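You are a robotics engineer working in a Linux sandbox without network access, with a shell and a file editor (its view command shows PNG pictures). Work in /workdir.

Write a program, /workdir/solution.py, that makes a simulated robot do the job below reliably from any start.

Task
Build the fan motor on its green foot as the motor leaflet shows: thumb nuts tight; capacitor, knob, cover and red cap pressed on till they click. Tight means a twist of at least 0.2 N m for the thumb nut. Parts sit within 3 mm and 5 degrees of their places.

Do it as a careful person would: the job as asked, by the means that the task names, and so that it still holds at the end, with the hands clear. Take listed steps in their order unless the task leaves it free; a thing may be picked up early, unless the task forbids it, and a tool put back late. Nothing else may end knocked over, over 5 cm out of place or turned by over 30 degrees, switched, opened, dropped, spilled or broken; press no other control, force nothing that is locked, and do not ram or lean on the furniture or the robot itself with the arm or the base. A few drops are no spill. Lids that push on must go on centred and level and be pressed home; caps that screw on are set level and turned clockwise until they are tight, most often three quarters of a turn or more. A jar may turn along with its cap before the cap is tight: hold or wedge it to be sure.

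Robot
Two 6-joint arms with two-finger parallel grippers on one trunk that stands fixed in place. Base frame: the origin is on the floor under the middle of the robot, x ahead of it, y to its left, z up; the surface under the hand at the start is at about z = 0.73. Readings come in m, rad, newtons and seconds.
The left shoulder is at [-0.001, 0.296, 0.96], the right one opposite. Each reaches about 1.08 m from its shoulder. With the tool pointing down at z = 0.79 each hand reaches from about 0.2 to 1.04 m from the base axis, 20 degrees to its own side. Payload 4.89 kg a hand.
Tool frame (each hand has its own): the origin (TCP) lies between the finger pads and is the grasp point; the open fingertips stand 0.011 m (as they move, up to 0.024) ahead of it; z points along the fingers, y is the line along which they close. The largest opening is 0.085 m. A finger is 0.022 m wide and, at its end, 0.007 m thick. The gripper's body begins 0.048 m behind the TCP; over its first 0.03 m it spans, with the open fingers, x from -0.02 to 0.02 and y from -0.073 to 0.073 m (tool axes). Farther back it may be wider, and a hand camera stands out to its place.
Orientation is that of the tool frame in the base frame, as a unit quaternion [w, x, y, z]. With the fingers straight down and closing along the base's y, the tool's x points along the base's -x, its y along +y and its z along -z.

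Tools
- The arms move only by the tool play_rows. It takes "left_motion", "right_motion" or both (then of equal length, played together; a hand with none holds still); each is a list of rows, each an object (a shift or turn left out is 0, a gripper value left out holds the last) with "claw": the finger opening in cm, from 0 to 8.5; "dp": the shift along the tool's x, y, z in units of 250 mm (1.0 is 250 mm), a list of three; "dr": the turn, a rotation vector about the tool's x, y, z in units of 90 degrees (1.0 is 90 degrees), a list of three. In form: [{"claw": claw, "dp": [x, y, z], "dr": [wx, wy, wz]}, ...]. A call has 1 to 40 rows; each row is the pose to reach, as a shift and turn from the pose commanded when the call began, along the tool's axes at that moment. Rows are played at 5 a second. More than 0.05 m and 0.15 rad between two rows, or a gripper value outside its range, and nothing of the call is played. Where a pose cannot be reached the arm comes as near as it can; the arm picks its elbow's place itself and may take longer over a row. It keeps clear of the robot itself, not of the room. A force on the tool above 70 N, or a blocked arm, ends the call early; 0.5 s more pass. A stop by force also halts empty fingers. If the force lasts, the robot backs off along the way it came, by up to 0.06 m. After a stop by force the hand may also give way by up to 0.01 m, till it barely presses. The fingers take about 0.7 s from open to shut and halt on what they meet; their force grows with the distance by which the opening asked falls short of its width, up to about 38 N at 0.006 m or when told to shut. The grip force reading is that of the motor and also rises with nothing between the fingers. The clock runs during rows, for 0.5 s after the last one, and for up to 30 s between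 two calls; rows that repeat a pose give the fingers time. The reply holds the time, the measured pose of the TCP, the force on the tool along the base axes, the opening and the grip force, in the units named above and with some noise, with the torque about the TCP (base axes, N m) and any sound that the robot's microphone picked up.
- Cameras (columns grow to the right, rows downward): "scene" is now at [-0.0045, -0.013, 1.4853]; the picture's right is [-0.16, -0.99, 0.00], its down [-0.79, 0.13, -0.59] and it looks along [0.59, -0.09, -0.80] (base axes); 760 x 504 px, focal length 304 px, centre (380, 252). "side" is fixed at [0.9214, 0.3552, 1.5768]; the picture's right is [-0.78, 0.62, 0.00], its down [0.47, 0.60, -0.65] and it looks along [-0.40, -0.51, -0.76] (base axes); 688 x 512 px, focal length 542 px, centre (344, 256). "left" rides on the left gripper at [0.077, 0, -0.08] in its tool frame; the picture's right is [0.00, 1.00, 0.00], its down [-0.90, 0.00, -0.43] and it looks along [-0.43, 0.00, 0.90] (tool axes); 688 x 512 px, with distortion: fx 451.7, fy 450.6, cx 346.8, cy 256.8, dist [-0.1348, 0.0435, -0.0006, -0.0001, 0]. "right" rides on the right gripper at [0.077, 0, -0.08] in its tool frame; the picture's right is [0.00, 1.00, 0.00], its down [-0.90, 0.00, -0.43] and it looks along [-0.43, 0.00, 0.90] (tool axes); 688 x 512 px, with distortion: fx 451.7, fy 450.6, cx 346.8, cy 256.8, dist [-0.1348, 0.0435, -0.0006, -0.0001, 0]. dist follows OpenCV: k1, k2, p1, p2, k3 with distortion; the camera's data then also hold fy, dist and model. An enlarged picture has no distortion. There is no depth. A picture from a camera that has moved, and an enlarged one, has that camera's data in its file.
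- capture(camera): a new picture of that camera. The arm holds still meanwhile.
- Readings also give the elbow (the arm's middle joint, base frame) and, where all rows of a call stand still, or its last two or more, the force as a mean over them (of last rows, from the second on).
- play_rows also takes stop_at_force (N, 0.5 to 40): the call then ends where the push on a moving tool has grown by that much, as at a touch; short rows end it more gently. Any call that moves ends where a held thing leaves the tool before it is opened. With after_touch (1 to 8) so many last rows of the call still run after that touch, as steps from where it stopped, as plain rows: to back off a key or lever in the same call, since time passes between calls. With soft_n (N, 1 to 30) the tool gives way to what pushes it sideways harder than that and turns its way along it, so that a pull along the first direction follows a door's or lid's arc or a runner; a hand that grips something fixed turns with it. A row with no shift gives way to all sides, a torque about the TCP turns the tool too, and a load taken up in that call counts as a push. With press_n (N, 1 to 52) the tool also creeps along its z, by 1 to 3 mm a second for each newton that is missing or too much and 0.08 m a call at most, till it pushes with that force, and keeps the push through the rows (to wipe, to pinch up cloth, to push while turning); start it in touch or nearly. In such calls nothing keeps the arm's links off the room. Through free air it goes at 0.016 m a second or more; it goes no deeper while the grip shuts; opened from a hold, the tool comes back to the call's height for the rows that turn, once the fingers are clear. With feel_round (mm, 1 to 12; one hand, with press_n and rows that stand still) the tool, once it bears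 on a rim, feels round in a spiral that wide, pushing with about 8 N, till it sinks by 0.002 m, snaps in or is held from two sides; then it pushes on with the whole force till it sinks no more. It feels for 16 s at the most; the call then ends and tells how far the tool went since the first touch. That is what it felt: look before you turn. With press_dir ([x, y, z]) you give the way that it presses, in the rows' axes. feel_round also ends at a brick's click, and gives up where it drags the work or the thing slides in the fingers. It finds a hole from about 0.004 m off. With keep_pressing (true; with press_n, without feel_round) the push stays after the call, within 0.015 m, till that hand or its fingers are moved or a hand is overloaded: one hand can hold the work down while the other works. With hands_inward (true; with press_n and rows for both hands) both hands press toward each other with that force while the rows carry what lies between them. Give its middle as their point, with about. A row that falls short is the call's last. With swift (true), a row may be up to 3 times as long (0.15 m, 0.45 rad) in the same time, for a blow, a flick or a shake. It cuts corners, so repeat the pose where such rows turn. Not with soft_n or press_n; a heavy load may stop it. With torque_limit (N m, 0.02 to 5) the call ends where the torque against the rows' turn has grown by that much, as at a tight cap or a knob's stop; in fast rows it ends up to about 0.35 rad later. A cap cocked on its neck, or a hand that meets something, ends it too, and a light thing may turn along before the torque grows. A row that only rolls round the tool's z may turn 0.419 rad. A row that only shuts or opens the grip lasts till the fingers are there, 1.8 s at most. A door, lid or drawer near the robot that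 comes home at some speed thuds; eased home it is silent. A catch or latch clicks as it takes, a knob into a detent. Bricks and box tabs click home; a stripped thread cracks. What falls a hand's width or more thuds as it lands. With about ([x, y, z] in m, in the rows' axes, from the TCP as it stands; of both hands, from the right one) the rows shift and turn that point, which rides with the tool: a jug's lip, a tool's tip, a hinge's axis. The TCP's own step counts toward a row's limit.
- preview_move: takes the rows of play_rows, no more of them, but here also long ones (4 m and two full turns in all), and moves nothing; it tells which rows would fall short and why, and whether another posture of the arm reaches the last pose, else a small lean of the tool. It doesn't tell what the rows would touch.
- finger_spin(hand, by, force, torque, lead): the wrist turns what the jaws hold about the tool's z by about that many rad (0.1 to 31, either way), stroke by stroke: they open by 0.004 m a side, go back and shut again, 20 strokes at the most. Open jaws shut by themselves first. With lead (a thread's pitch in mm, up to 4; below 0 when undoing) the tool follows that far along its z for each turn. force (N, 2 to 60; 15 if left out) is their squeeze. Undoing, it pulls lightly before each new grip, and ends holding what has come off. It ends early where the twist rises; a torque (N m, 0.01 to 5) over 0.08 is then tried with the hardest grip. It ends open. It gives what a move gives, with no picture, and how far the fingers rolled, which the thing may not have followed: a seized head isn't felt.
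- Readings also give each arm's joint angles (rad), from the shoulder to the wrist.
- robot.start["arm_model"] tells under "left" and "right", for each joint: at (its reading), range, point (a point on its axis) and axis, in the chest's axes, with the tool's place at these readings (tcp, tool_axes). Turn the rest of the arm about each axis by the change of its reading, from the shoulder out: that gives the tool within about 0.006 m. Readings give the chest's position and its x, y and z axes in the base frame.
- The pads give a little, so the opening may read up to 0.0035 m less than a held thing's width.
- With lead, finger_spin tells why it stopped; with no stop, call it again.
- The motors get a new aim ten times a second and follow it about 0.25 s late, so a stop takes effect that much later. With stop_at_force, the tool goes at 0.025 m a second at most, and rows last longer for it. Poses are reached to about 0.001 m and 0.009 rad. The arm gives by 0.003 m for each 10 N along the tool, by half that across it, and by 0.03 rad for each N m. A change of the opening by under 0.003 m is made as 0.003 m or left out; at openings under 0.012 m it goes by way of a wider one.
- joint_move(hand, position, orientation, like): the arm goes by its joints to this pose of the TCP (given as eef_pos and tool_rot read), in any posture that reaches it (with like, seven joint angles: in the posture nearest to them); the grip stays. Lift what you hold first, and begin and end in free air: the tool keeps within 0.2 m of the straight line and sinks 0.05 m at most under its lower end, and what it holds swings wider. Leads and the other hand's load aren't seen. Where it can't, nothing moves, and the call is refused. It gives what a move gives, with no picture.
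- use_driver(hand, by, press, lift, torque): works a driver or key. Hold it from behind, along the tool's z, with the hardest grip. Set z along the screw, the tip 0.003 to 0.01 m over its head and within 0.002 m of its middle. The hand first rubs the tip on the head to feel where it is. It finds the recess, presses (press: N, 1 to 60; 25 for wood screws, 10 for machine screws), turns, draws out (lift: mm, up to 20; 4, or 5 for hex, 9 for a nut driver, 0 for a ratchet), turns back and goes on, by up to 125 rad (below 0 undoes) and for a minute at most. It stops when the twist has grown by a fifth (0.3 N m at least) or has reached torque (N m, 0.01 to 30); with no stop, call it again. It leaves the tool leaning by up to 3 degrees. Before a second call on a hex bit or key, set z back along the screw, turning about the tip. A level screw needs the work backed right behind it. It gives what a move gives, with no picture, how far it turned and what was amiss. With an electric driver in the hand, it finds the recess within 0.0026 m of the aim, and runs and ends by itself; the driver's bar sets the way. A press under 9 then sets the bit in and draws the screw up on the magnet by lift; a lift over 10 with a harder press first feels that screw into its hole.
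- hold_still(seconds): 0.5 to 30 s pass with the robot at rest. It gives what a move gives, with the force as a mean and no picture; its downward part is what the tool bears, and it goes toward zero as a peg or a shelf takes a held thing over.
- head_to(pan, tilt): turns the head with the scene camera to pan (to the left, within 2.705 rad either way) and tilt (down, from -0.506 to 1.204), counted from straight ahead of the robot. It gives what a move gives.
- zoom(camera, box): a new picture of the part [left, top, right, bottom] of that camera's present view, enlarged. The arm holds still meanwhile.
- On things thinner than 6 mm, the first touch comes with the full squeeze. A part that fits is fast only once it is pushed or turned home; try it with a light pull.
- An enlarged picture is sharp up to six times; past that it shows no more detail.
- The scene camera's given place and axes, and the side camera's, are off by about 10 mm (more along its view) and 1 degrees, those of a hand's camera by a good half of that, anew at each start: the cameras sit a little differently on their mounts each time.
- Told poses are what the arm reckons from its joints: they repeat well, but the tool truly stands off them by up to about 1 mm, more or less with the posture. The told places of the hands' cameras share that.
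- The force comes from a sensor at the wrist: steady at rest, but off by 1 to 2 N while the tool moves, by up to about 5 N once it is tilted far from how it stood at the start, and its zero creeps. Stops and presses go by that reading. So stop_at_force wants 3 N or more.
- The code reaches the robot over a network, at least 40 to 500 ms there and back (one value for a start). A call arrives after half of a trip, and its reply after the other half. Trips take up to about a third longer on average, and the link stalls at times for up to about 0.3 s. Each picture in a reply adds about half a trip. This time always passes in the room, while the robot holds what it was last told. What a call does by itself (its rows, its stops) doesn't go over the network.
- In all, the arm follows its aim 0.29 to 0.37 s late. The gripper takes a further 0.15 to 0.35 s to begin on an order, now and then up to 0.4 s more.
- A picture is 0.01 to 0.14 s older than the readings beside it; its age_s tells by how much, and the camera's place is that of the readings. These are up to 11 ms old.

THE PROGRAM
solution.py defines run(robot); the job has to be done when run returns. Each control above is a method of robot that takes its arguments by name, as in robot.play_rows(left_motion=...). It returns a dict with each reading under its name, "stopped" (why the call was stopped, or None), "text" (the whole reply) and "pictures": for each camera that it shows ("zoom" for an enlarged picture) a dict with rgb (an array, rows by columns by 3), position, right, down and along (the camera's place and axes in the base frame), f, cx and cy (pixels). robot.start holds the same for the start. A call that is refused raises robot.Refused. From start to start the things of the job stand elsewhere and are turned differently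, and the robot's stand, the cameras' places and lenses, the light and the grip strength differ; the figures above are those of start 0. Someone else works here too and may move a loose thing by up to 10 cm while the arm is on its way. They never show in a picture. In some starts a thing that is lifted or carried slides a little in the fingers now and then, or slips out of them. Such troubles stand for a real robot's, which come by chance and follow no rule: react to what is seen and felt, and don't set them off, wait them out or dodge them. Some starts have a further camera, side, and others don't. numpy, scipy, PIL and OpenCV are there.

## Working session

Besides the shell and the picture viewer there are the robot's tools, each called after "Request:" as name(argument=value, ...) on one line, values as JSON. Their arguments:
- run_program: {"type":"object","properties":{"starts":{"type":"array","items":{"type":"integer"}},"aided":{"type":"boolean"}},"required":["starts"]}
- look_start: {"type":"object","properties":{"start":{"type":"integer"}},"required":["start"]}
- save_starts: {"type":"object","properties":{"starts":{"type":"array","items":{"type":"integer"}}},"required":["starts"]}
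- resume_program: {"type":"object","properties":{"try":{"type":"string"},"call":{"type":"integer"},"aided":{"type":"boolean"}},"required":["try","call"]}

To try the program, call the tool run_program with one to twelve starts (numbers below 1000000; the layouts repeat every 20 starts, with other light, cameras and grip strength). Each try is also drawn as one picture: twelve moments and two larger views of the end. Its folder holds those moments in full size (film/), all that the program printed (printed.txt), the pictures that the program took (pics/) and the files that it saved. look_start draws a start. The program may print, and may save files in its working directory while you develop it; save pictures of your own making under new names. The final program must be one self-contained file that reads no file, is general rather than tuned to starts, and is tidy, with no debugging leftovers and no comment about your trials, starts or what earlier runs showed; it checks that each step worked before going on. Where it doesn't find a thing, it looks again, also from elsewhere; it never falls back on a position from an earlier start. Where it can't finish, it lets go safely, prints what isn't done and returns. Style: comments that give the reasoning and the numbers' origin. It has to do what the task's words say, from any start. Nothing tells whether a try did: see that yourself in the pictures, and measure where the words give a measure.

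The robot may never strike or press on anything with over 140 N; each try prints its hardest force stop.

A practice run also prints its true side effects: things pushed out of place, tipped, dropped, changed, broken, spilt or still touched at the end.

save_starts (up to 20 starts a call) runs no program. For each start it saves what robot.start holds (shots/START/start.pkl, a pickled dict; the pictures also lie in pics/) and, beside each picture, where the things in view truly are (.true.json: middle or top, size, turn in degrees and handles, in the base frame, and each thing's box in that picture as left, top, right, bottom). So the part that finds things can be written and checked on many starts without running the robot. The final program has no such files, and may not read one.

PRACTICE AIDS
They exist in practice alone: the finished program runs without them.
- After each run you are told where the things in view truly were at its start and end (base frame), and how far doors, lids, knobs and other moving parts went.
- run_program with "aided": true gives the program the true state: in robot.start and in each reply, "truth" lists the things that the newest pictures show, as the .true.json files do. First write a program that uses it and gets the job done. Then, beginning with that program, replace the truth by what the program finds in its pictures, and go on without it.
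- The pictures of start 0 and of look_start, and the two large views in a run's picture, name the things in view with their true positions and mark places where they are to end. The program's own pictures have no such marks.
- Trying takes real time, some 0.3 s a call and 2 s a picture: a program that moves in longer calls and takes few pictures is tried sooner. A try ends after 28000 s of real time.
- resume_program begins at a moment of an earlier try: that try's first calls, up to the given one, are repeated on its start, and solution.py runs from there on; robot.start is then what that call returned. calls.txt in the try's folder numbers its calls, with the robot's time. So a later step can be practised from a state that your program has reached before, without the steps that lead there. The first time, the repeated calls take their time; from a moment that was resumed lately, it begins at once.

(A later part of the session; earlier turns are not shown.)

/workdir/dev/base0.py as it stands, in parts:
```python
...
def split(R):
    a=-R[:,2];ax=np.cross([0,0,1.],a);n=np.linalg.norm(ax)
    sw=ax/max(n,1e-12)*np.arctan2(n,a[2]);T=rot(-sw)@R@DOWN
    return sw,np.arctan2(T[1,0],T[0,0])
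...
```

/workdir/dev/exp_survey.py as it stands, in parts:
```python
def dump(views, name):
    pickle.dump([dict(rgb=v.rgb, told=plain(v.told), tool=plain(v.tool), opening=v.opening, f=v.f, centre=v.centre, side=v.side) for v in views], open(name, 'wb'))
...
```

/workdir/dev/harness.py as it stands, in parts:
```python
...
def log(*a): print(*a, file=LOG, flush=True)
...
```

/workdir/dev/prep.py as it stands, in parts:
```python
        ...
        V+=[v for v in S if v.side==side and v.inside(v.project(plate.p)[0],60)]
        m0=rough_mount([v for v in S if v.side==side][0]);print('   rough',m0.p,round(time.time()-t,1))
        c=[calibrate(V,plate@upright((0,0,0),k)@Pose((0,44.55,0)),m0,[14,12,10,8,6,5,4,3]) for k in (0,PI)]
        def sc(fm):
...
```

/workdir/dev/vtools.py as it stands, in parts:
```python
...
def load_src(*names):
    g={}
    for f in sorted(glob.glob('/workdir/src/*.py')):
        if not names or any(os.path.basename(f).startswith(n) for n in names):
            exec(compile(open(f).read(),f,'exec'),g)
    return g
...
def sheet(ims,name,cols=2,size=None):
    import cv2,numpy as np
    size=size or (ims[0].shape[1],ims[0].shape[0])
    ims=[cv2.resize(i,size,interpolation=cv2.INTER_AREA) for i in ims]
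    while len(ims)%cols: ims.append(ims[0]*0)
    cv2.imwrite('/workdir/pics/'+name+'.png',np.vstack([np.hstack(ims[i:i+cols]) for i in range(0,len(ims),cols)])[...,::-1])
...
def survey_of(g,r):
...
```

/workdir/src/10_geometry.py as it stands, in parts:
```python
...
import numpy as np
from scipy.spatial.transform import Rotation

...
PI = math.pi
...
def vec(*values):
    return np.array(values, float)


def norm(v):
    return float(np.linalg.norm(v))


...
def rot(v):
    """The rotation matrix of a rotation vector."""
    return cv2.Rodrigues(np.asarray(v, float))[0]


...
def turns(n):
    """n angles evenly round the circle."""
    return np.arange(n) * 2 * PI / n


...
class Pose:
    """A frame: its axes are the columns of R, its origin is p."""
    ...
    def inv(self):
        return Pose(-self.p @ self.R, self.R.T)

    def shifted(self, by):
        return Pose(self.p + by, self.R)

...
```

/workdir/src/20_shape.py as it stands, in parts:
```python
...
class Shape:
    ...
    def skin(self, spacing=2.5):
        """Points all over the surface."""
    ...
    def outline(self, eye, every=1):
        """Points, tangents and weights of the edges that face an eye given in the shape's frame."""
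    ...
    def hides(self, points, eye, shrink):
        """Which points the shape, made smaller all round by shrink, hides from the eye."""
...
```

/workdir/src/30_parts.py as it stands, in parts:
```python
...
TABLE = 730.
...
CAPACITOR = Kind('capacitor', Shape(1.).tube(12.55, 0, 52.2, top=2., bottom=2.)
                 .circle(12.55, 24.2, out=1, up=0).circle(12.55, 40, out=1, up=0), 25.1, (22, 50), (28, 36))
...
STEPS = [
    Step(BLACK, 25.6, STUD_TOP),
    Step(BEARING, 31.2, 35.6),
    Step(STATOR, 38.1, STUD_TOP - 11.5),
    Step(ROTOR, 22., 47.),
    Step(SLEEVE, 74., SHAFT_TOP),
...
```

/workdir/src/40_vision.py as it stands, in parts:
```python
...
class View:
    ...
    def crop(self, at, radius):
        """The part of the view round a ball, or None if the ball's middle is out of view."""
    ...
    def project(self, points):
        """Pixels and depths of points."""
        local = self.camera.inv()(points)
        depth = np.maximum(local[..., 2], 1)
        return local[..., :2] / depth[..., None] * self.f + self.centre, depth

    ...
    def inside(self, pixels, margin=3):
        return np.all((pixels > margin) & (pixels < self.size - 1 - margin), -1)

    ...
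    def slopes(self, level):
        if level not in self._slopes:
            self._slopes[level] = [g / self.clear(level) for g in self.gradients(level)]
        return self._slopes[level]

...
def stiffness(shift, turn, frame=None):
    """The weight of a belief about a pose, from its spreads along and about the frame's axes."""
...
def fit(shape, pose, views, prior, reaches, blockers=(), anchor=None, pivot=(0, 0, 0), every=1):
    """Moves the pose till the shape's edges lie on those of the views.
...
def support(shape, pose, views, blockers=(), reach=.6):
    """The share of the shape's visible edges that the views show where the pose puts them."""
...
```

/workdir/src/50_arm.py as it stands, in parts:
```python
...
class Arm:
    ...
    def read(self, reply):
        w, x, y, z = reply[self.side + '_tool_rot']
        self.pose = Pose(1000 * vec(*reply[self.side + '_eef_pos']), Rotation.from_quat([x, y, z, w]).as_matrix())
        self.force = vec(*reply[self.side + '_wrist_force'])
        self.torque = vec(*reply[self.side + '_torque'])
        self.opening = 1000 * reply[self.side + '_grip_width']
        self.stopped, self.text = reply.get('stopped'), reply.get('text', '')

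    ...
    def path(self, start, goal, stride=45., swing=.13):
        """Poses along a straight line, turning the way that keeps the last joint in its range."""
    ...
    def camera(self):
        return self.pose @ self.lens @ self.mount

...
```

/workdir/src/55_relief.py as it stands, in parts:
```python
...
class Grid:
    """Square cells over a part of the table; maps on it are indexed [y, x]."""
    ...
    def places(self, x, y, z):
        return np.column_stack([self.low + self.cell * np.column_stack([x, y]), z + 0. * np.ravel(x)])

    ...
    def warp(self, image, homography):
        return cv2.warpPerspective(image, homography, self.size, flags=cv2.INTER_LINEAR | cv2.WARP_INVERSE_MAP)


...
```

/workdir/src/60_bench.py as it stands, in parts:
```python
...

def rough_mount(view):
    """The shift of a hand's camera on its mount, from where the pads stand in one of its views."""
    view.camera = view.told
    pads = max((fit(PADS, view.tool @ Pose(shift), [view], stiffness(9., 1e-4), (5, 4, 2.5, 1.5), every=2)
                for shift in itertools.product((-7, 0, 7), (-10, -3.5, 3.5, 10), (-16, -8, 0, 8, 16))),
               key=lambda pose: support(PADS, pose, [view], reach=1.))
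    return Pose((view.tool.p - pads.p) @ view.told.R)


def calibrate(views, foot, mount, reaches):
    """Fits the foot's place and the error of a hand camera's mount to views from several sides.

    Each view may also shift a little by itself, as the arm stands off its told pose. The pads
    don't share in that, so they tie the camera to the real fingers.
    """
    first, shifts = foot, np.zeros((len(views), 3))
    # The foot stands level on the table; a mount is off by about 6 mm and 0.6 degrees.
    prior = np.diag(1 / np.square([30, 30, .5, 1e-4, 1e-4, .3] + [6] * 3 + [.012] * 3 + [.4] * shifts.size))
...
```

```bash
cd /workdir; python - <<'E'
s=open('/workdir/src/60_bench.py').read()
i=s.index('def rough_mount');j=s.index('def calibrate(')
s=s[:i]+s[j:]
open('/workdir/src/60_bench.py','w').write(s)
s=open('/workdir/dev/prep.py').read()
s=s.replace("m0=rough_mount([v for v in S if v.side==side][0]);print('   rough',m0.p,round(time.time()-t,1))","m0=Pose()").replace("[14,12,10","[18,14,12,10")
open('/workdir/dev/prep.py','w').write(s)
E
python dev/prep.py all | awk '{print $1,$2,$(NF-2),$(NF-1)}' | paste - - - -
cat >> src/55_relief.py <<'E'


def shades(view, blur):
    """Brightness and two hues on a log scale, on which an edge is as strong in shadow as in light."""
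    image = np.log(cv2.GaussianBlur(view.rgb, (0, 0), blur).astype(np.float32) + 12)
    return cv2.transform(image, vec((.33, .34, .33), (.7, -.7, 0), (.35, .35, -.7)))


class Survey:
    """What a set of views shows over a part of the table, level by level.

    An edge that lies on a level falls on the same cells of it in all views. agreement tells how
    alike the views' colour slopes are in each cell; lines, on the lower levels, how much each
    cell looks like an edge that faces each of four directions, 22.5 degrees apart.
    """

    STEP, LOW_LEVELS = 2., 38

    def __init__(self, views, low, high, top=300.):
        self.views, self.grid = views, Grid(low, high, self.STEP)
        self.levels = TABLE + np.concatenate([np.arange(-3, self.LOW_LEVELS - 3) * self.STEP, np.arange(70, top, 3.5)])
        shape = self.grid.size[::-1]
        self.agreement = np.zeros((len(self.levels), *shape), np.uint8)
        self.lines = np.zeros((self.LOW_LEVELS, 4, *shape), np.int8)
        sources = []
        for view in views:
            pixel = view.f * self.STEP / (view.camera.p[2] - TABLE)
            sources.append((view, np.uint8(np.clip(shades(view, .4 * pixel) * 64 + (-150, 128, 128), 0, 255)),
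                            cv2.erode(view.free().astype(np.uint8), np.ones((9, 9)), borderValue=0)))
        for k, z in enumerate(self.levels):
            slopes, (own, count, cos, sin) = np.zeros((6, *shape), np.float32), np.zeros((4, *shape), np.float32)
            for view, image, free in sources:
                homography = self.grid.homography(view, z)
                seen = self.grid.warp(free, homography)
                x, y, w, h = cv2.boundingRect(seen)
                if min(w, h) < 3 or z > view.camera.p[2] - 60:
                    continue
                box = np.s_[..., y:y + h, x:x + w]
                flat = cv2.warpPerspective(image, homography @ [[1, 0, x], [0, 1, y], [0, 0, 1]], (w, h), None,
                                           cv2.INTER_LINEAR | cv2.WARP_INVERSE_MAP, cv2.BORDER_REPLICATE)
                g = np.array([cv2.Sobel(c, cv2.CV_32F, *d) for d in ((1, 0), (0, 1)) for c in cv2.split(flat)])
                # A step of 7 % in brightness counts half; the wood's grain is fainter.
                g *= seen[box] / np.sqrt(np.einsum('cyx,cyx->yx', g, g) + np.float32(18 ** 2))
                xx, yy = np.einsum('cyx,cyx->yx', g[:3], g[:3]), np.einsum('cyx,cyx->yx', g[3:], g[3:])
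                slopes[box] += g
                own[box] += xx + yy
                count[box] += seen[box]
                if k < self.LOW_LEVELS:
                    cos[box] += xx - yy
                    sin[box] += 2 * np.einsum('cyx,cyx->yx', g[:3], g[3:])
            pairs = (np.einsum('cyx,cyx->yx', slopes, slopes) - own) / (count * (count - 1) + 3)
            self.agreement[k] = np.clip(255 * cv2.GaussianBlur(pairs, (0, 0), 1.), 0, 255)
            if k < self.LOW_LEVELS:
                self.lines[k] = [100 * (cos * math.cos(a) + sin * math.sin(a)) / (count + .7) for a in turns(8)[:4]]

    def relief(self):
        """Points on the edges of all that stands on the table."""
        found = []
        for view in self.views:
            gx, gy = (np.int16(cv2.Sobel(shades(view, 1.), cv2.CV_32F, *d) * 125) for d in ((1, 0), (0, 1)))
            v, u = np.nonzero(cv2.Canny(gx, gy, 12, 25, L2gradient=True) * view.free())
            rays = np.column_stack([(np.column_stack([u, v]) - view.centre) / view.f, 1 + 0 * u])[::2] @ view.camera.R.T
            rays = rays[rays[:, 2] < -.3]
            rays = rays / rays[:, 2:]
            scores = np.zeros((len(self.levels), len(rays)), np.float32)
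            for k, z in enumerate(self.levels):
                cells = (view.camera.p + rays * (z - view.camera.p[2]))[:, :2] - self.grid.low
                scores[k] = cv2.remap(self.agreement[k], np.float32(cells[None] / self.STEP), None, cv2.INTER_LINEAR)[0]
            # Each edge pixel takes the level on which the views agree best, if no other comes near.
            z, best = self.levels[scores.argmax(0)], scores.max(0)
            rival = np.where(abs(self.levels[:, None] - z) > 14, scores, 0).max(0)
            keep = (best > 65) & (rival < .8 * best)
            found.append(view.camera.p + rays[keep] * (z[keep] - view.camera.p[2])[:, None])
        # A point counts where three views have one.
        votes = 0
        points = np.vstack(found)
        for own in found:
            votes = votes + (cKDTree(own).query(points, distance_upper_bound=4.)[0] < 4)
        return points[(votes >= 3) & (points[:, 2] > TABLE + 3)]
E
sed -i 's/^from scipy.spatial.transform import Rotation/from scipy.spatial import cKDTree\nfrom scipy.spatial.transform import Rotation/' src/10_geometry.py
cat >> dev/vtools.py <<'E'
def topmap(pts,foot,scale=.8,low=(-280,-640),high=(420,360)):
    import cv2,numpy as np
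    H,W=int((high[0]-low[0])*scale),int((high[1]-low[1])*scale)
    im=np.zeros((H,W,3),np.uint8);pts=pts[np.argsort(pts[:,2])]
    col=cv2.applyColorMap(np.uint8(np.clip(np.sqrt(np.maximum(pts[:,2:]-730,0)/280),0,1)*255),cv2.COLORMAP_TURBO)[:,0,::-1]
    r=((high[0]-(pts[:,0]-foot.p[0]))*scale).astype(int);c=((high[1]-(pts[:,1]-foot.p[1]))*scale).astype(int)
    ok=(r>=0)&(r<H-1)&(c>=0)&(c<W-1)
    for a,b in((0,0),(0,1),(1,0),(1,1)): im[r[ok]+a,c[ok]+b]=col[ok]
    return im
E
cat > dev/t11.py <<'E'
import sys;sys.path.insert(0,'dev')
from vtools import *
G=load_src();globals().update(G)
import resource
ims=[]
for s in sys.argv[1:]:
    S,foot=survey_of(G,int(s))
    t=time.time()
    sv=Survey(S,foot.p+(-270,-620,0),foot.p+(420,340,0));t1=time.time()
    pts=sv.relief();print(t1-t,time.time()-t1,len(pts),resource.getrusage(0).ru_maxrss//1024)
    ims.append(topmap(pts,foot));del sv
sheet(ims,'t',2)
E
python dev/t11.py 8 13 0 9
```

```text
017_start0 left 0.54 0.85	017_start0 right 0.62 0.85	017_start1 left 0.61 0.87	017_start1 right 0.57 0.86
017_start10 left 0.58 0.84	017_start10 right 0.56 0.86	017_start11 left 0.59 0.85	017_start11 right 0.61 0.85
017_start12 left 0.59 0.87	017_start12 right 0.6 0.86	017_start13 left 0.52 0.82	017_start13 right 0.5 0.86
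017_start19 left 0.64 0.89	017_start19 right 0.54 0.84	017_start2 left 0.58 0.84	017_start2 right 0.51 0.85
017_start6 left 0.59 0.86	017_start6 right 0.51 0.84	017_start7 left 0.6 0.88	017_start7 right 0.59 0.85
017_start8 left 0.62 0.87	017_start8 right 0.62 0.88	017_start9 left 0.57 0.86	017_start9 right 0.53 0.85
6.6770782470703125 2.0578083992004395 150061 203
7.256906032562256 1.8307626247406006 134430 207
8.012723207473755 1.620912790298462 119028 207
8.704816102981567 1.6820058822631836 136892 209
```

View /workdir/pics/t.png

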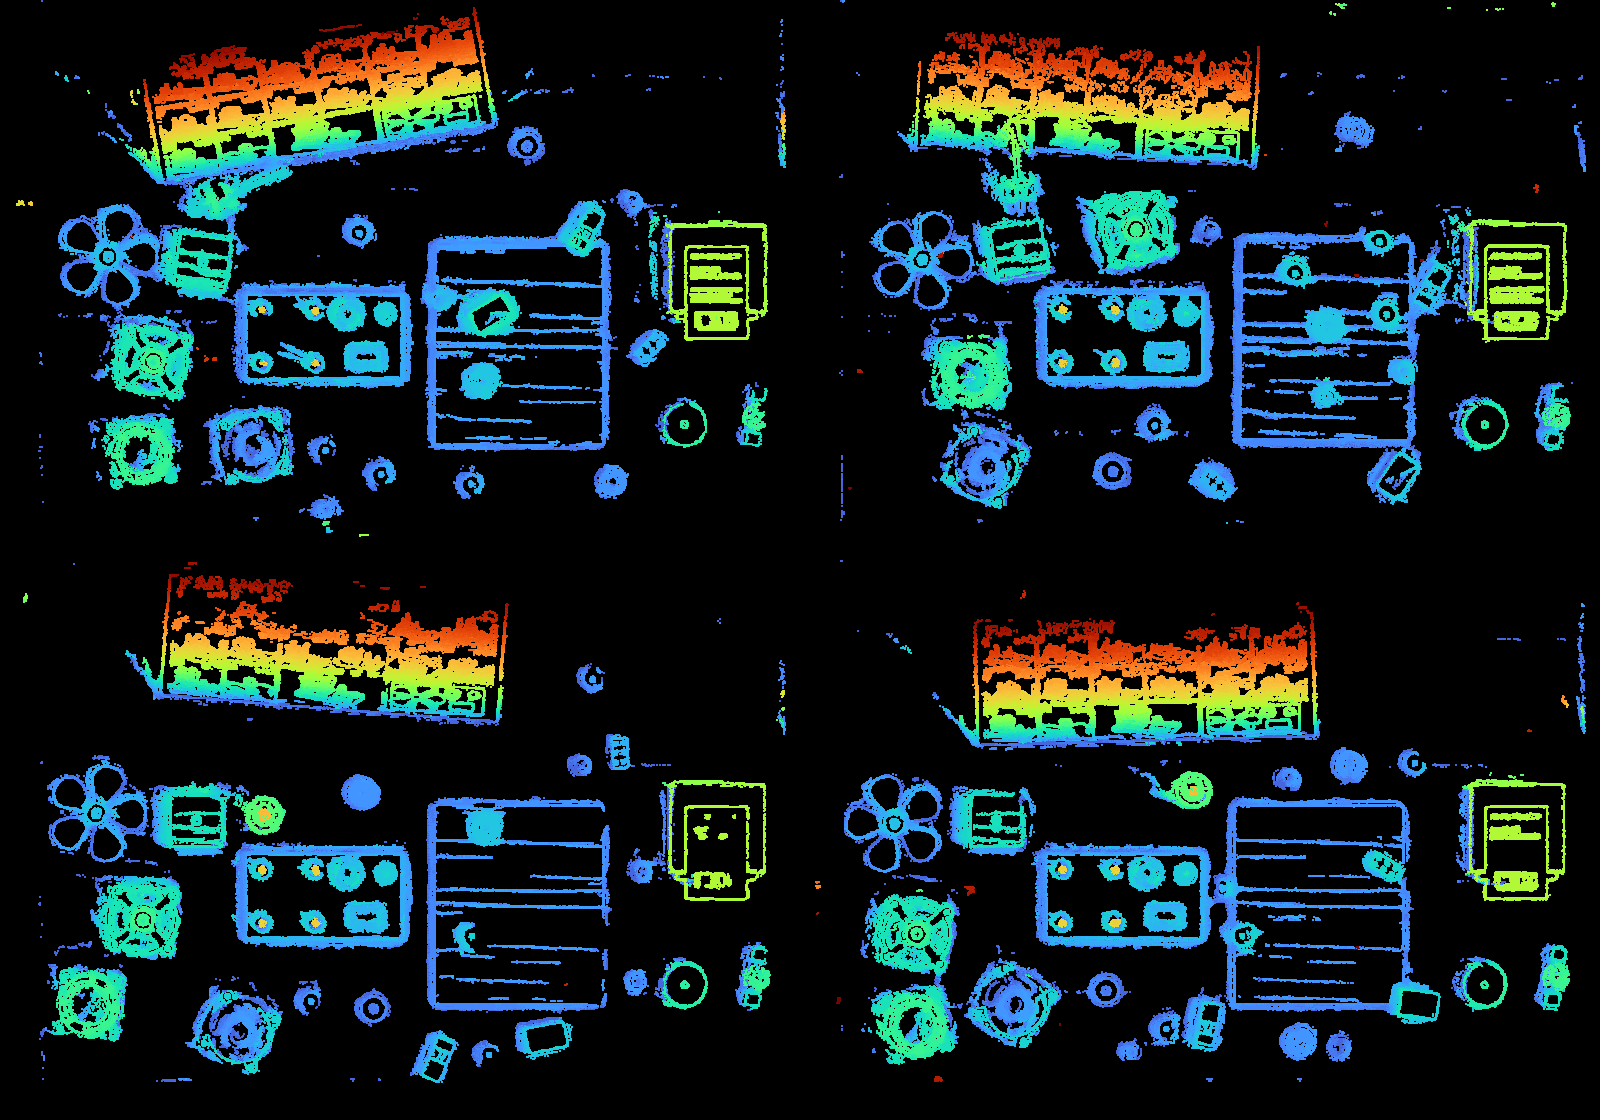

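```bash
cd /workdir; cat >> src/55_relief.py <<'E'

    def places_like(self, kind, rotations, rests, count):
        """The poses, of these rotations and resting on these heights, whose edges the maps show best."""
        margin = math.ceil(kind.radius / self.STEP) + 1
        height, width = np.array(self.lines.shape[2:]) - 2 * margin
        best, which, poses = np.zeros((height, width), np.int16), np.zeros((height, width), np.int16), []
        for R in rotations:
            pose = Pose(R=R).shifted(-R @ kind.middle)
            pose = pose.shifted(-Z * pose(kind.skin)[:, 2].min())
            eye = pose.inv()(Z * 1e4)
            points, tangents, weights = kind.shape.outline(eye)
            weights = weights * ~kind.shape.hides(points, eye, .3)
            points, tangents = pose(points), tangents @ R.T
            length = np.cumsum(weights * np.hypot(*tangents.T[:2]) * (points[:, 2] < 56))
            chosen = np.searchsorted(length, (np.arange(64) + .5) / 64 * length[-1])
            cells = np.round(points[chosen] / self.STEP).astype(int) + (margin, margin, 3)
            facing = np.round(np.arctan2(tangents[chosen, 0], -tangents[chosen, 1]) * 8 / PI).astype(int) % 8
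            for rest in rests:
                score = np.zeros((height, width), np.int16)
                for (x, y, level), k in zip(cells, facing):
                    layer = self.lines[min(level + round(rest / self.STEP), self.LOW_LEVELS - 1), k % 4]
                    (np.add if k < 4 else np.subtract)(score, layer[y:y + height, x:x + width], out=score)
                which[score > best] = len(poses)
                best = np.maximum(best, score)
                poses.append(pose.shifted(Z * rest))
        y, x = np.nonzero((best == cv2.dilate(best, np.ones((9, 9)))) & (best > 0))
        order = np.argsort(-best[y, x])[:count]
        return [(poses[which[v, u]].shifted(self.grid.places(u + margin, v + margin, TABLE)[0]), best[v, u] / 6400)
                for u, v in zip(x[order], y[order])]
E
cat >> dev/vtools.py <<'E'
NAMES={'ball bearing':'bearing','wound stator':'stator','shaft sleeve':'sleeve','dust collar':'collar','fan wheel':'fan','shaft cap':'red cap'}
def truth_of(s):
    import numpy as np
    out=[]
    for f in glob.glob(f'/workdir/shots/{s%20}/pics/*.true.json'):
        for t in json.load(open(f))['things']:
            n=NAMES.get(t['name'],t['name']);c=np.array(t['centre'])*1000
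            if not any(n==m and np.linalg.norm(c-d)<5 for m,d,_ in out): out.append((n,c,t['tilt']))
    return out
E
cat > dev/t12.py <<'E'
import sys;sys.path.insert(0,'dev')
from vtools import *
G=load_src();globals().update(G)
np.set_printoptions(precision=2,suppress=True,linewidth=200)
KINDS=list(dict.fromkeys(s.kind for s in STEPS))
def colour(kind,pose,views):
    out=[]
    for v in views:
        eye=pose.inv()(v.camera.p);pts=kind.skin[::max(1,len(kind.skin)//300)]
        pts=pts[~kind.shape.hides(pts,eye,.3)];px=v.project(pose(pts))[0];px=np.round(px[v.inside(px)]).astype(int)
        if len(px)<10: continue
        c=np.log(v.rgb[px[:,1],px[:,0]].astype(float)+12)@vec((.33,.34,.33),(.7,-.7,0),(.35,.35,-.7)).T
        out.append(c.mean(0)-v.wood)
    return np.median(out,0) if out else vec(9,9,9)
rows=[]
for s in sys.argv[1:]:
    S,foot=survey_of(G,int(s));T=truth_of(int(s))
    sv=Survey(S,foot.p+(-290,-620,0),foot.p+(420,380,0),top=70)
    gx,gy=np.meshgrid(np.arange(-200,200,5.),np.arange(-450,250,5.));P=foot(np.column_stack([gx.ravel(),gy.ravel(),0*gx.ravel()]))
    W=[]
    for v in S:
        px=v.project(P)[0];px=np.round(px[v.inside(px)]).astype(int);px=px[v.free()[px[:,1],px[:,0]]>0]
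        W.append(np.median(shades(v,1.)[px[:,1],px[:,0]],0) if len(px)>200 else vec(np.nan,np.nan,np.nan))
    W=np.array(W)
    for side in('left','right'):
        k=[v.side==side for v in S];m=np.nanmedian(W[k],0);print(s,side,m,np.nanstd(W[k],0))
        for v in S:
            if v.side==side: v.wood=m
    for kind in KINDS:
        t=time.time()
        if kind is CAPACITOR: Rs=[rot(Z*a)@rot(Y*PI/2) for a in turns(32)]
        else: Rs=[rot(Z*a) for a in (np.arange(0,kind.period-.01,kind.period/round(kind.period*kind.radius/5)) if kind.period else [0])]
        c=sv.places_like(kind,Rs,(0,10),12);t1=time.time();line=''
        for pose,sc in c:
            V=[]
            for v in S:
                w=v.crop(pose(kind.middle),kind.radius+6)
                if w and v.camera.p[2]<1250: w.wood=v.wood;V.append(w)
            V=sorted(V,key=lambda v:norm(v.camera.p-pose.p))[:6]
            prior=stiffness([5,5,1.5],[.01,.01,.2 if kind.period else 1e-4]) if pose.tilt<.1 else stiffness(4,.2)
            p=fit(kind.shape,pose,V,prior,[3,2,1.5,1],pivot=kind.middle,every=2)
            su=support(kind.shape,p,V,reach=1.)
            col=colour(kind,p,V)
            true=[x for x in T if x[0]==kind.name and norm(x[1]-p(kind.middle))<9]
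            rows.append((int(s),kind.name,bool(true),true and true[0][2],sc,su,col,p.p-foot.p))
            line+=f' {"*" if true else ""}{sc:.2f}/{su:.2f}'
        if len(sys.argv)<4: print(f'{kind.name[:8]:8} {t1-t:.1f} {time.time()-t1:.1f}',line)
pickle.dump(rows,open('dev/rows.pkl','wb'))
E
python dev/t12.py 8 9
```

```text
8 left [4.71 0.11 0.27] [0.07 0.   0.01]
8 right [4.66 0.12 0.29] [0.05 0.   0.01]
black en 0.1 1.2  *0.57/0.56 0.50/0.46 0.32/0.23 0.23/0.13 0.23/0.10 0.20/0.10 0.20/0.11 0.20/0.12 0.20/0.10 0.19/0.08 0.18/0.07 0.18/0.09
bearing  0.0 0.5  *0.81/0.78 *0.81/0.82 0.69/0.37 0.64/0.23 0.60/0.26 0.59/0.26 0.58/0.34 0.58/0.29 0.58/0.26 0.55/0.31 0.54/0.22 0.52/0.34
stator   0.1 0.8  *0.50/0.50 0.49/0.35 0.45/0.37 0.22/0.10 0.21/0.12 0.21/0.11 0.20/0.09 0.18/0.10 0.18/0.14 0.17/0.13 0.17/0.13 0.17/0.09
rotor    0.0 0.5  0.33/0.19 0.31/0.21 0.26/0.14 0.23/0.19 0.23/0.21 0.22/0.14 0.21/0.18 0.21/0.20 0.21/0.17 0.21/0.11 0.21/0.19 0.21/0.11
sleeve   0.0 0.3  0.74/0.63 0.73/0.69 *0.69/0.65 0.67/0.40 0.63/0.28 0.62/0.26 0.60/0.32 0.58/0.33 0.56/0.22 0.54/0.25 0.52/0.22 0.50/0.26
silver e 0.1 1.1  *0.62/0.69 0.32/0.32 0.26/0.21 0.22/0.13 0.20/0.11 0.20/0.10 0.18/0.15 0.17/0.14 0.16/0.09 0.16/0.10 0.16/0.09 0.16/0.10
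thumb nu 0.0 0.3  *0.81/0.65 *0.81/0.68 *0.80/0.68 *0.79/0.66 0.73/0.48 0.69/0.57 0.63/0.30 0.60/0.51 0.57/0.35 0.53/0.36 0.52/0.21 0.52/0.31
knob     0.0 0.3  0.79/0.66 0.78/0.68 0.78/0.69 0.77/0.70 0.76/0.63 0.73/0.65 0.71/0.69 0.70/0.44 0.60/0.37 0.60/0.50 0.60/0.38 0.57/0.26
capacito 0.1 0.4  *0.49/0.81 0.37/0.22 0.35/0.31 0.34/0.37 0.32/0.16 0.31/0.30 0.30/0.22 0.30/0.29 0.29/0.17 0.29/0.26 0.29/0.36 0.29/0.28
terminal 0.0 0.3  *0.59/0.76 0.31/0.29 0.30/0.19 0.29/0.18 0.29/0.21 0.29/0.20 0.29/0.21 0.29/0.23 0.28/0.22 0.28/0.27 0.28/0.19 0.28/0.26
cover    0.1 0.4  0.83/0.77 0.65/0.23 0.52/0.41 0.50/0.35 0.43/0.30 0.42/0.36 0.41/0.17 0.41/0.26 0.41/0.17 0.40/0.27 0.40/0.24 0.40/0.27
collar   0.0 0.3  *0.89/0.78 0.83/0.59 0.81/0.65 0.66/0.26 0.59/0.28 0.58/0.30 0.57/0.26 0.56/0.27 0.56/0.43 0.55/0.31 0.52/0.20 0.47/0.21
fan      0.1 0.9  *0.69/0.72 0.26/0.36 0.26/0.15 0.21/0.12 0.20/0.26 0.20/0.16 0.20/0.14 0.20/0.11 0.20/0.11 0.19/0.18 0.19/0.17 0.19/0.20
red cap  0.0 0.3  *0.79/0.64 0.75/0.57 0.73/0.52 0.70/0.46 0.68/0.56 0.66/0.51 0.66/0.41 0.64/0.54 0.62/0.31 0.62/0.35 0.62/0.44 0.58/0.42
9 left [4.91 0.17 0.34] [0.05 0.   0.  ]
9 right [4.86 0.12 0.3 ] [0.06 0.   0.  ]
black en 0.1 1.2  *0.60/0.53 0.41/0.43 0.30/0.22 0.23/0.15 0.21/0.11 0.20/0.10 0.19/0.11 0.19/0.09 0.19/0.11 0.19/0.09 0.18/0.10 0.18/0.11
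bearing  0.0 0.5  *0.82/0.72 *0.75/0.70 0.71/0.32 0.60/0.26 0.60/0.27 0.59/0.22 0.59/0.28 0.58/0.31 0.57/0.21 0.52/0.29 0.52/0.32 0.48/0.18
stator   0.1 0.8  *0.49/0.47 0.48/0.33 0.43/0.31 0.23/0.09 0.22/0.14 0.20/0.09 0.20/0.12 0.19/0.11 0.19/0.11 0.19/0.11 0.18/0.08 0.18/0.10
rotor    0.0 0.5  *0.59/0.62 0.34/0.17 0.34/0.18 0.31/0.19 0.26/0.15 0.26/0.12 0.24/0.18 0.23/0.19 0.22/0.11 0.21/0.18 0.20/0.09 0.20/0.13
sleeve   0.0 0.3  *0.76/0.65 0.74/0.58 0.69/0.52 0.64/0.37 0.62/0.25 0.60/0.28 0.58/0.26 0.56/0.20 0.52/0.30 0.51/0.19 0.50/0.19 0.50/0.22
silver e 0.1 1.0  *0.65/0.66 0.26/0.21 0.26/0.27 0.18/0.14 0.17/0.09 0.17/0.08 0.17/0.08 0.16/0.09 0.16/0.11 0.16/0.08 0.16/0.11 0.15/0.08
thumb nu 0.0 0.3  *0.82/0.65 *0.82/0.65 *0.81/0.62 0.71/0.50 0.67/0.48 0.60/0.57 0.57/0.30 0.57/0.40 0.54/0.27 *0.53/0.31 0.52/0.29 0.48/0.29
knob     0.0 0.3  0.80/0.70 0.79/0.68 0.78/0.72 0.73/0.69 0.70/0.72 0.69/0.59 0.68/0.41 0.60/0.32 0.56/0.28 0.56/0.32 0.56/0.48 0.54/0.27
capacito 0.1 0.4  *0.61/0.79 0.37/0.25 0.36/0.27 0.34/0.46 0.34/0.22 0.33/0.27 0.32/0.22 0.31/0.37 0.31/0.20 0.31/0.34 0.31/0.24 0.30/0.22
terminal 0.0 0.4  *0.52/0.72 0.33/0.30 0.27/0.19 0.27/0.17 0.26/0.20 0.26/0.20 0.25/0.22 0.25/0.21 0.25/0.15 0.25/0.14 0.24/0.21 0.23/0.20
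cover    0.1 0.4  0.73/0.55 0.61/0.20 0.53/0.34 0.45/0.37 0.44/0.34 0.41/0.22 0.41/0.16 0.41/0.29 0.41/0.18 0.40/0.16 0.40/0.28 0.39/0.40
collar   0.0 0.3  *0.90/0.73 0.83/0.49 0.77/0.64 0.61/0.24 0.58/0.29 0.58/0.21 0.56/0.27 0.55/0.34 0.54/0.43 0.54/0.27 0.54/0.23 0.48/0.22
fan      0.1 0.9  *0.71/0.72 0.28/0.22 0.24/0.21 0.23/0.22 0.21/0.11 0.21/0.25 0.21/0.16 0.21/0.14 0.21/0.15 0.19/0.20 0.19/0.15 0.19/0.14
red cap  0.0 0.3  0.73/0.54 0.71/0.38 *0.71/0.68 0.69/0.58 0.68/0.49 0.68/0.40 0.68/0.52 0.66/0.47 0.62/0.25 0.60/0.21 0.59/0.26 0.57/0.47
```

```bash
cd /workdir; python dev/t12.py 0 1 2 6 7 8 9 10 11 12 13 19 | paste - - ; python - <<'E'
import pickle,numpy as np
np.set_printoptions(precision=2,suppress=True,linewidth=200)
R=pickle.load(open('dev/rows.pkl','rb'))
for k in dict.fromkeys(r[1] for r in R):
    T=[r for r in R if r[1]==k and r[2] and (r[3]<10 or k=='capacitor')]
    if k=='knob': T=[min((r for r in R if r[1]==k and r[0]==s and r[5]>.45),key=lambda r:r[6][0]+r[6][2]) for s in dict.fromkeys(r[0] for r in R)]
    if k=='cover': T=[max((r for r in R if r[1]==k and r[0]==s),key=lambda r:r[6][2]) for s in dict.fromkeys(r[0] for r in R)]
    C=np.array([r[6] for r in T]);su=np.array([r[5] for r in T])
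    print(f'{k[:9]:9} n={len(T)} sup {su.min():.2f} {np.median(su):.2f} col',C.mean(0),C.std(0),C.min(0),C.max(0))
E
```

```text
0 left [4.86 0.11 0.31] [0.07 0.   0.01]	0 right [5.17 0.13 0.34] [0.08 0.01 0.01]
1 left [4.59 0.13 0.28] [0.07 0.   0.01]	1 right [4.72 0.11 0.25] [0.06 0.   0.01]
2 left [4.89 0.13 0.29] [0.03 0.   0.  ]	2 right [4.97 0.12 0.29] [0.07 0.   0.01]
6 left [4.81 0.14 0.32] [0.04 0.   0.  ]	6 right [4.83 0.13 0.32] [0.05 0.   0.01]
7 left [4.73 0.1  0.23] [0.05 0.   0.  ]	7 right [4.73 0.08 0.22] [0.04 0.   0.01]
8 left [4.71 0.11 0.27] [0.07 0.   0.01]	8 right [4.66 0.12 0.29] [0.05 0.   0.01]
9 left [4.91 0.17 0.34] [0.05 0.   0.  ]	9 right [4.86 0.12 0.3 ] [0.06 0.   0.  ]
10 left [4.92 0.07 0.24] [0.04 0.   0.  ]	10 right [4.89 0.13 0.3 ] [0.05 0.   0.01]
11 left [4.83 0.13 0.31] [0.05 0.   0.  ]	11 right [4.87 0.15 0.32] [0.08 0.01 0.01]
12 left [4.93 0.11 0.32] [0.07 0.   0.01]	12 right [5.01 0.12 0.32] [0.09 0.   0.01]
13 left [4.58 0.12 0.32] [0.07 0.   0.01]	13 right [4.74 0.11 0.31] [0.04 0.   0.01]
19 left [4.87 0.17 0.35] [0.05 0.   0.01]	19 right [4.98 0.12 0.3 ] [0.09 0.   0.01]
black end n=12 sup 0.51 0.55 col [-0.77 -0.05 -0.13] [0.04 0.   0.01] [-0.82 -0.05 -0.14] [-0.68 -0.04 -0.12]
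bearing   n=21 sup 0.64 0.74 col [-0.02  0.01 -0.11] [0.11 0.02 0.03] [-0.26 -0.04 -0.16] [ 0.18  0.03 -0.06]
stator    n=12 sup 0.43 0.49 col [-0.47  0.07  0.01] [0.06 0.01 0.01] [-0.59  0.07 -0.01] [-0.36  0.08  0.03]
rotor     n=8 sup 0.61 0.63 col [-0.27 -0.06 -0.14] [0.04 0.01 0.01] [-0.3  -0.06 -0.15] [-0.17 -0.05 -0.12]
sleeve    n=12 sup 0.60 0.65 col [-0.25  0.04  0.21] [0.12 0.02 0.07] [-0.59 -0.01  0.03] [-0.09  0.08  0.31]
silver en n=12 sup 0.63 0.67 col [-0.26 -0.06 -0.15] [0.03 0.   0.01] [-0.32 -0.07 -0.17] [-0.2  -0.05 -0.13]
thumb nut n=45 sup 0.56 0.65 col [-0.18  0.04  0.25] [0.16 0.04 0.1 ] [-0.42 -0.04 -0.01] [0.17 0.08 0.33]
knob      n=12 sup 0.47 0.61 col [-0.36 -0.21 -0.32] [0.26 0.2  0.24] [-0.65 -0.45 -0.61] [-0.01 -0.03 -0.11]
capacitor n=12 sup 0.76 0.79 col [ 0.19 -0.12 -0.26] [0.07 0.01 0.02] [ 0.09 -0.13 -0.28] [ 0.3  -0.11 -0.23]
terminal  n=11 sup 0.66 0.72 col [ 0.28 -0.06 -0.11] [0.07 0.01 0.03] [ 0.14 -0.07 -0.14] [ 0.39 -0.04 -0.05]
cover     n=12 sup 0.32 0.76 col [0.04 0.02 0.36] [0.07 0.03 0.15] [-0.1  -0.03  0.08] [0.17 0.06 0.62]
collar    n=12 sup 0.71 0.74 col [ 0.35 -0.09 -0.2 ] [0.05 0.01 0.03] [ 0.29 -0.1  -0.25] [ 0.46 -0.07 -0.17]
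fan       n=12 sup 0.66 0.71 col [ 0.02 -0.44 -0.6 ] [0.05 0.01 0.01] [-0.04 -0.45 -0.61] [ 0.11 -0.42 -0.58]
red cap   n=12 sup 0.59 0.66 col [-0.18  0.36  0.11] [0.08 0.05 0.03] [-0.3   0.26  0.05] [-0.07  0.43  0.15]
```

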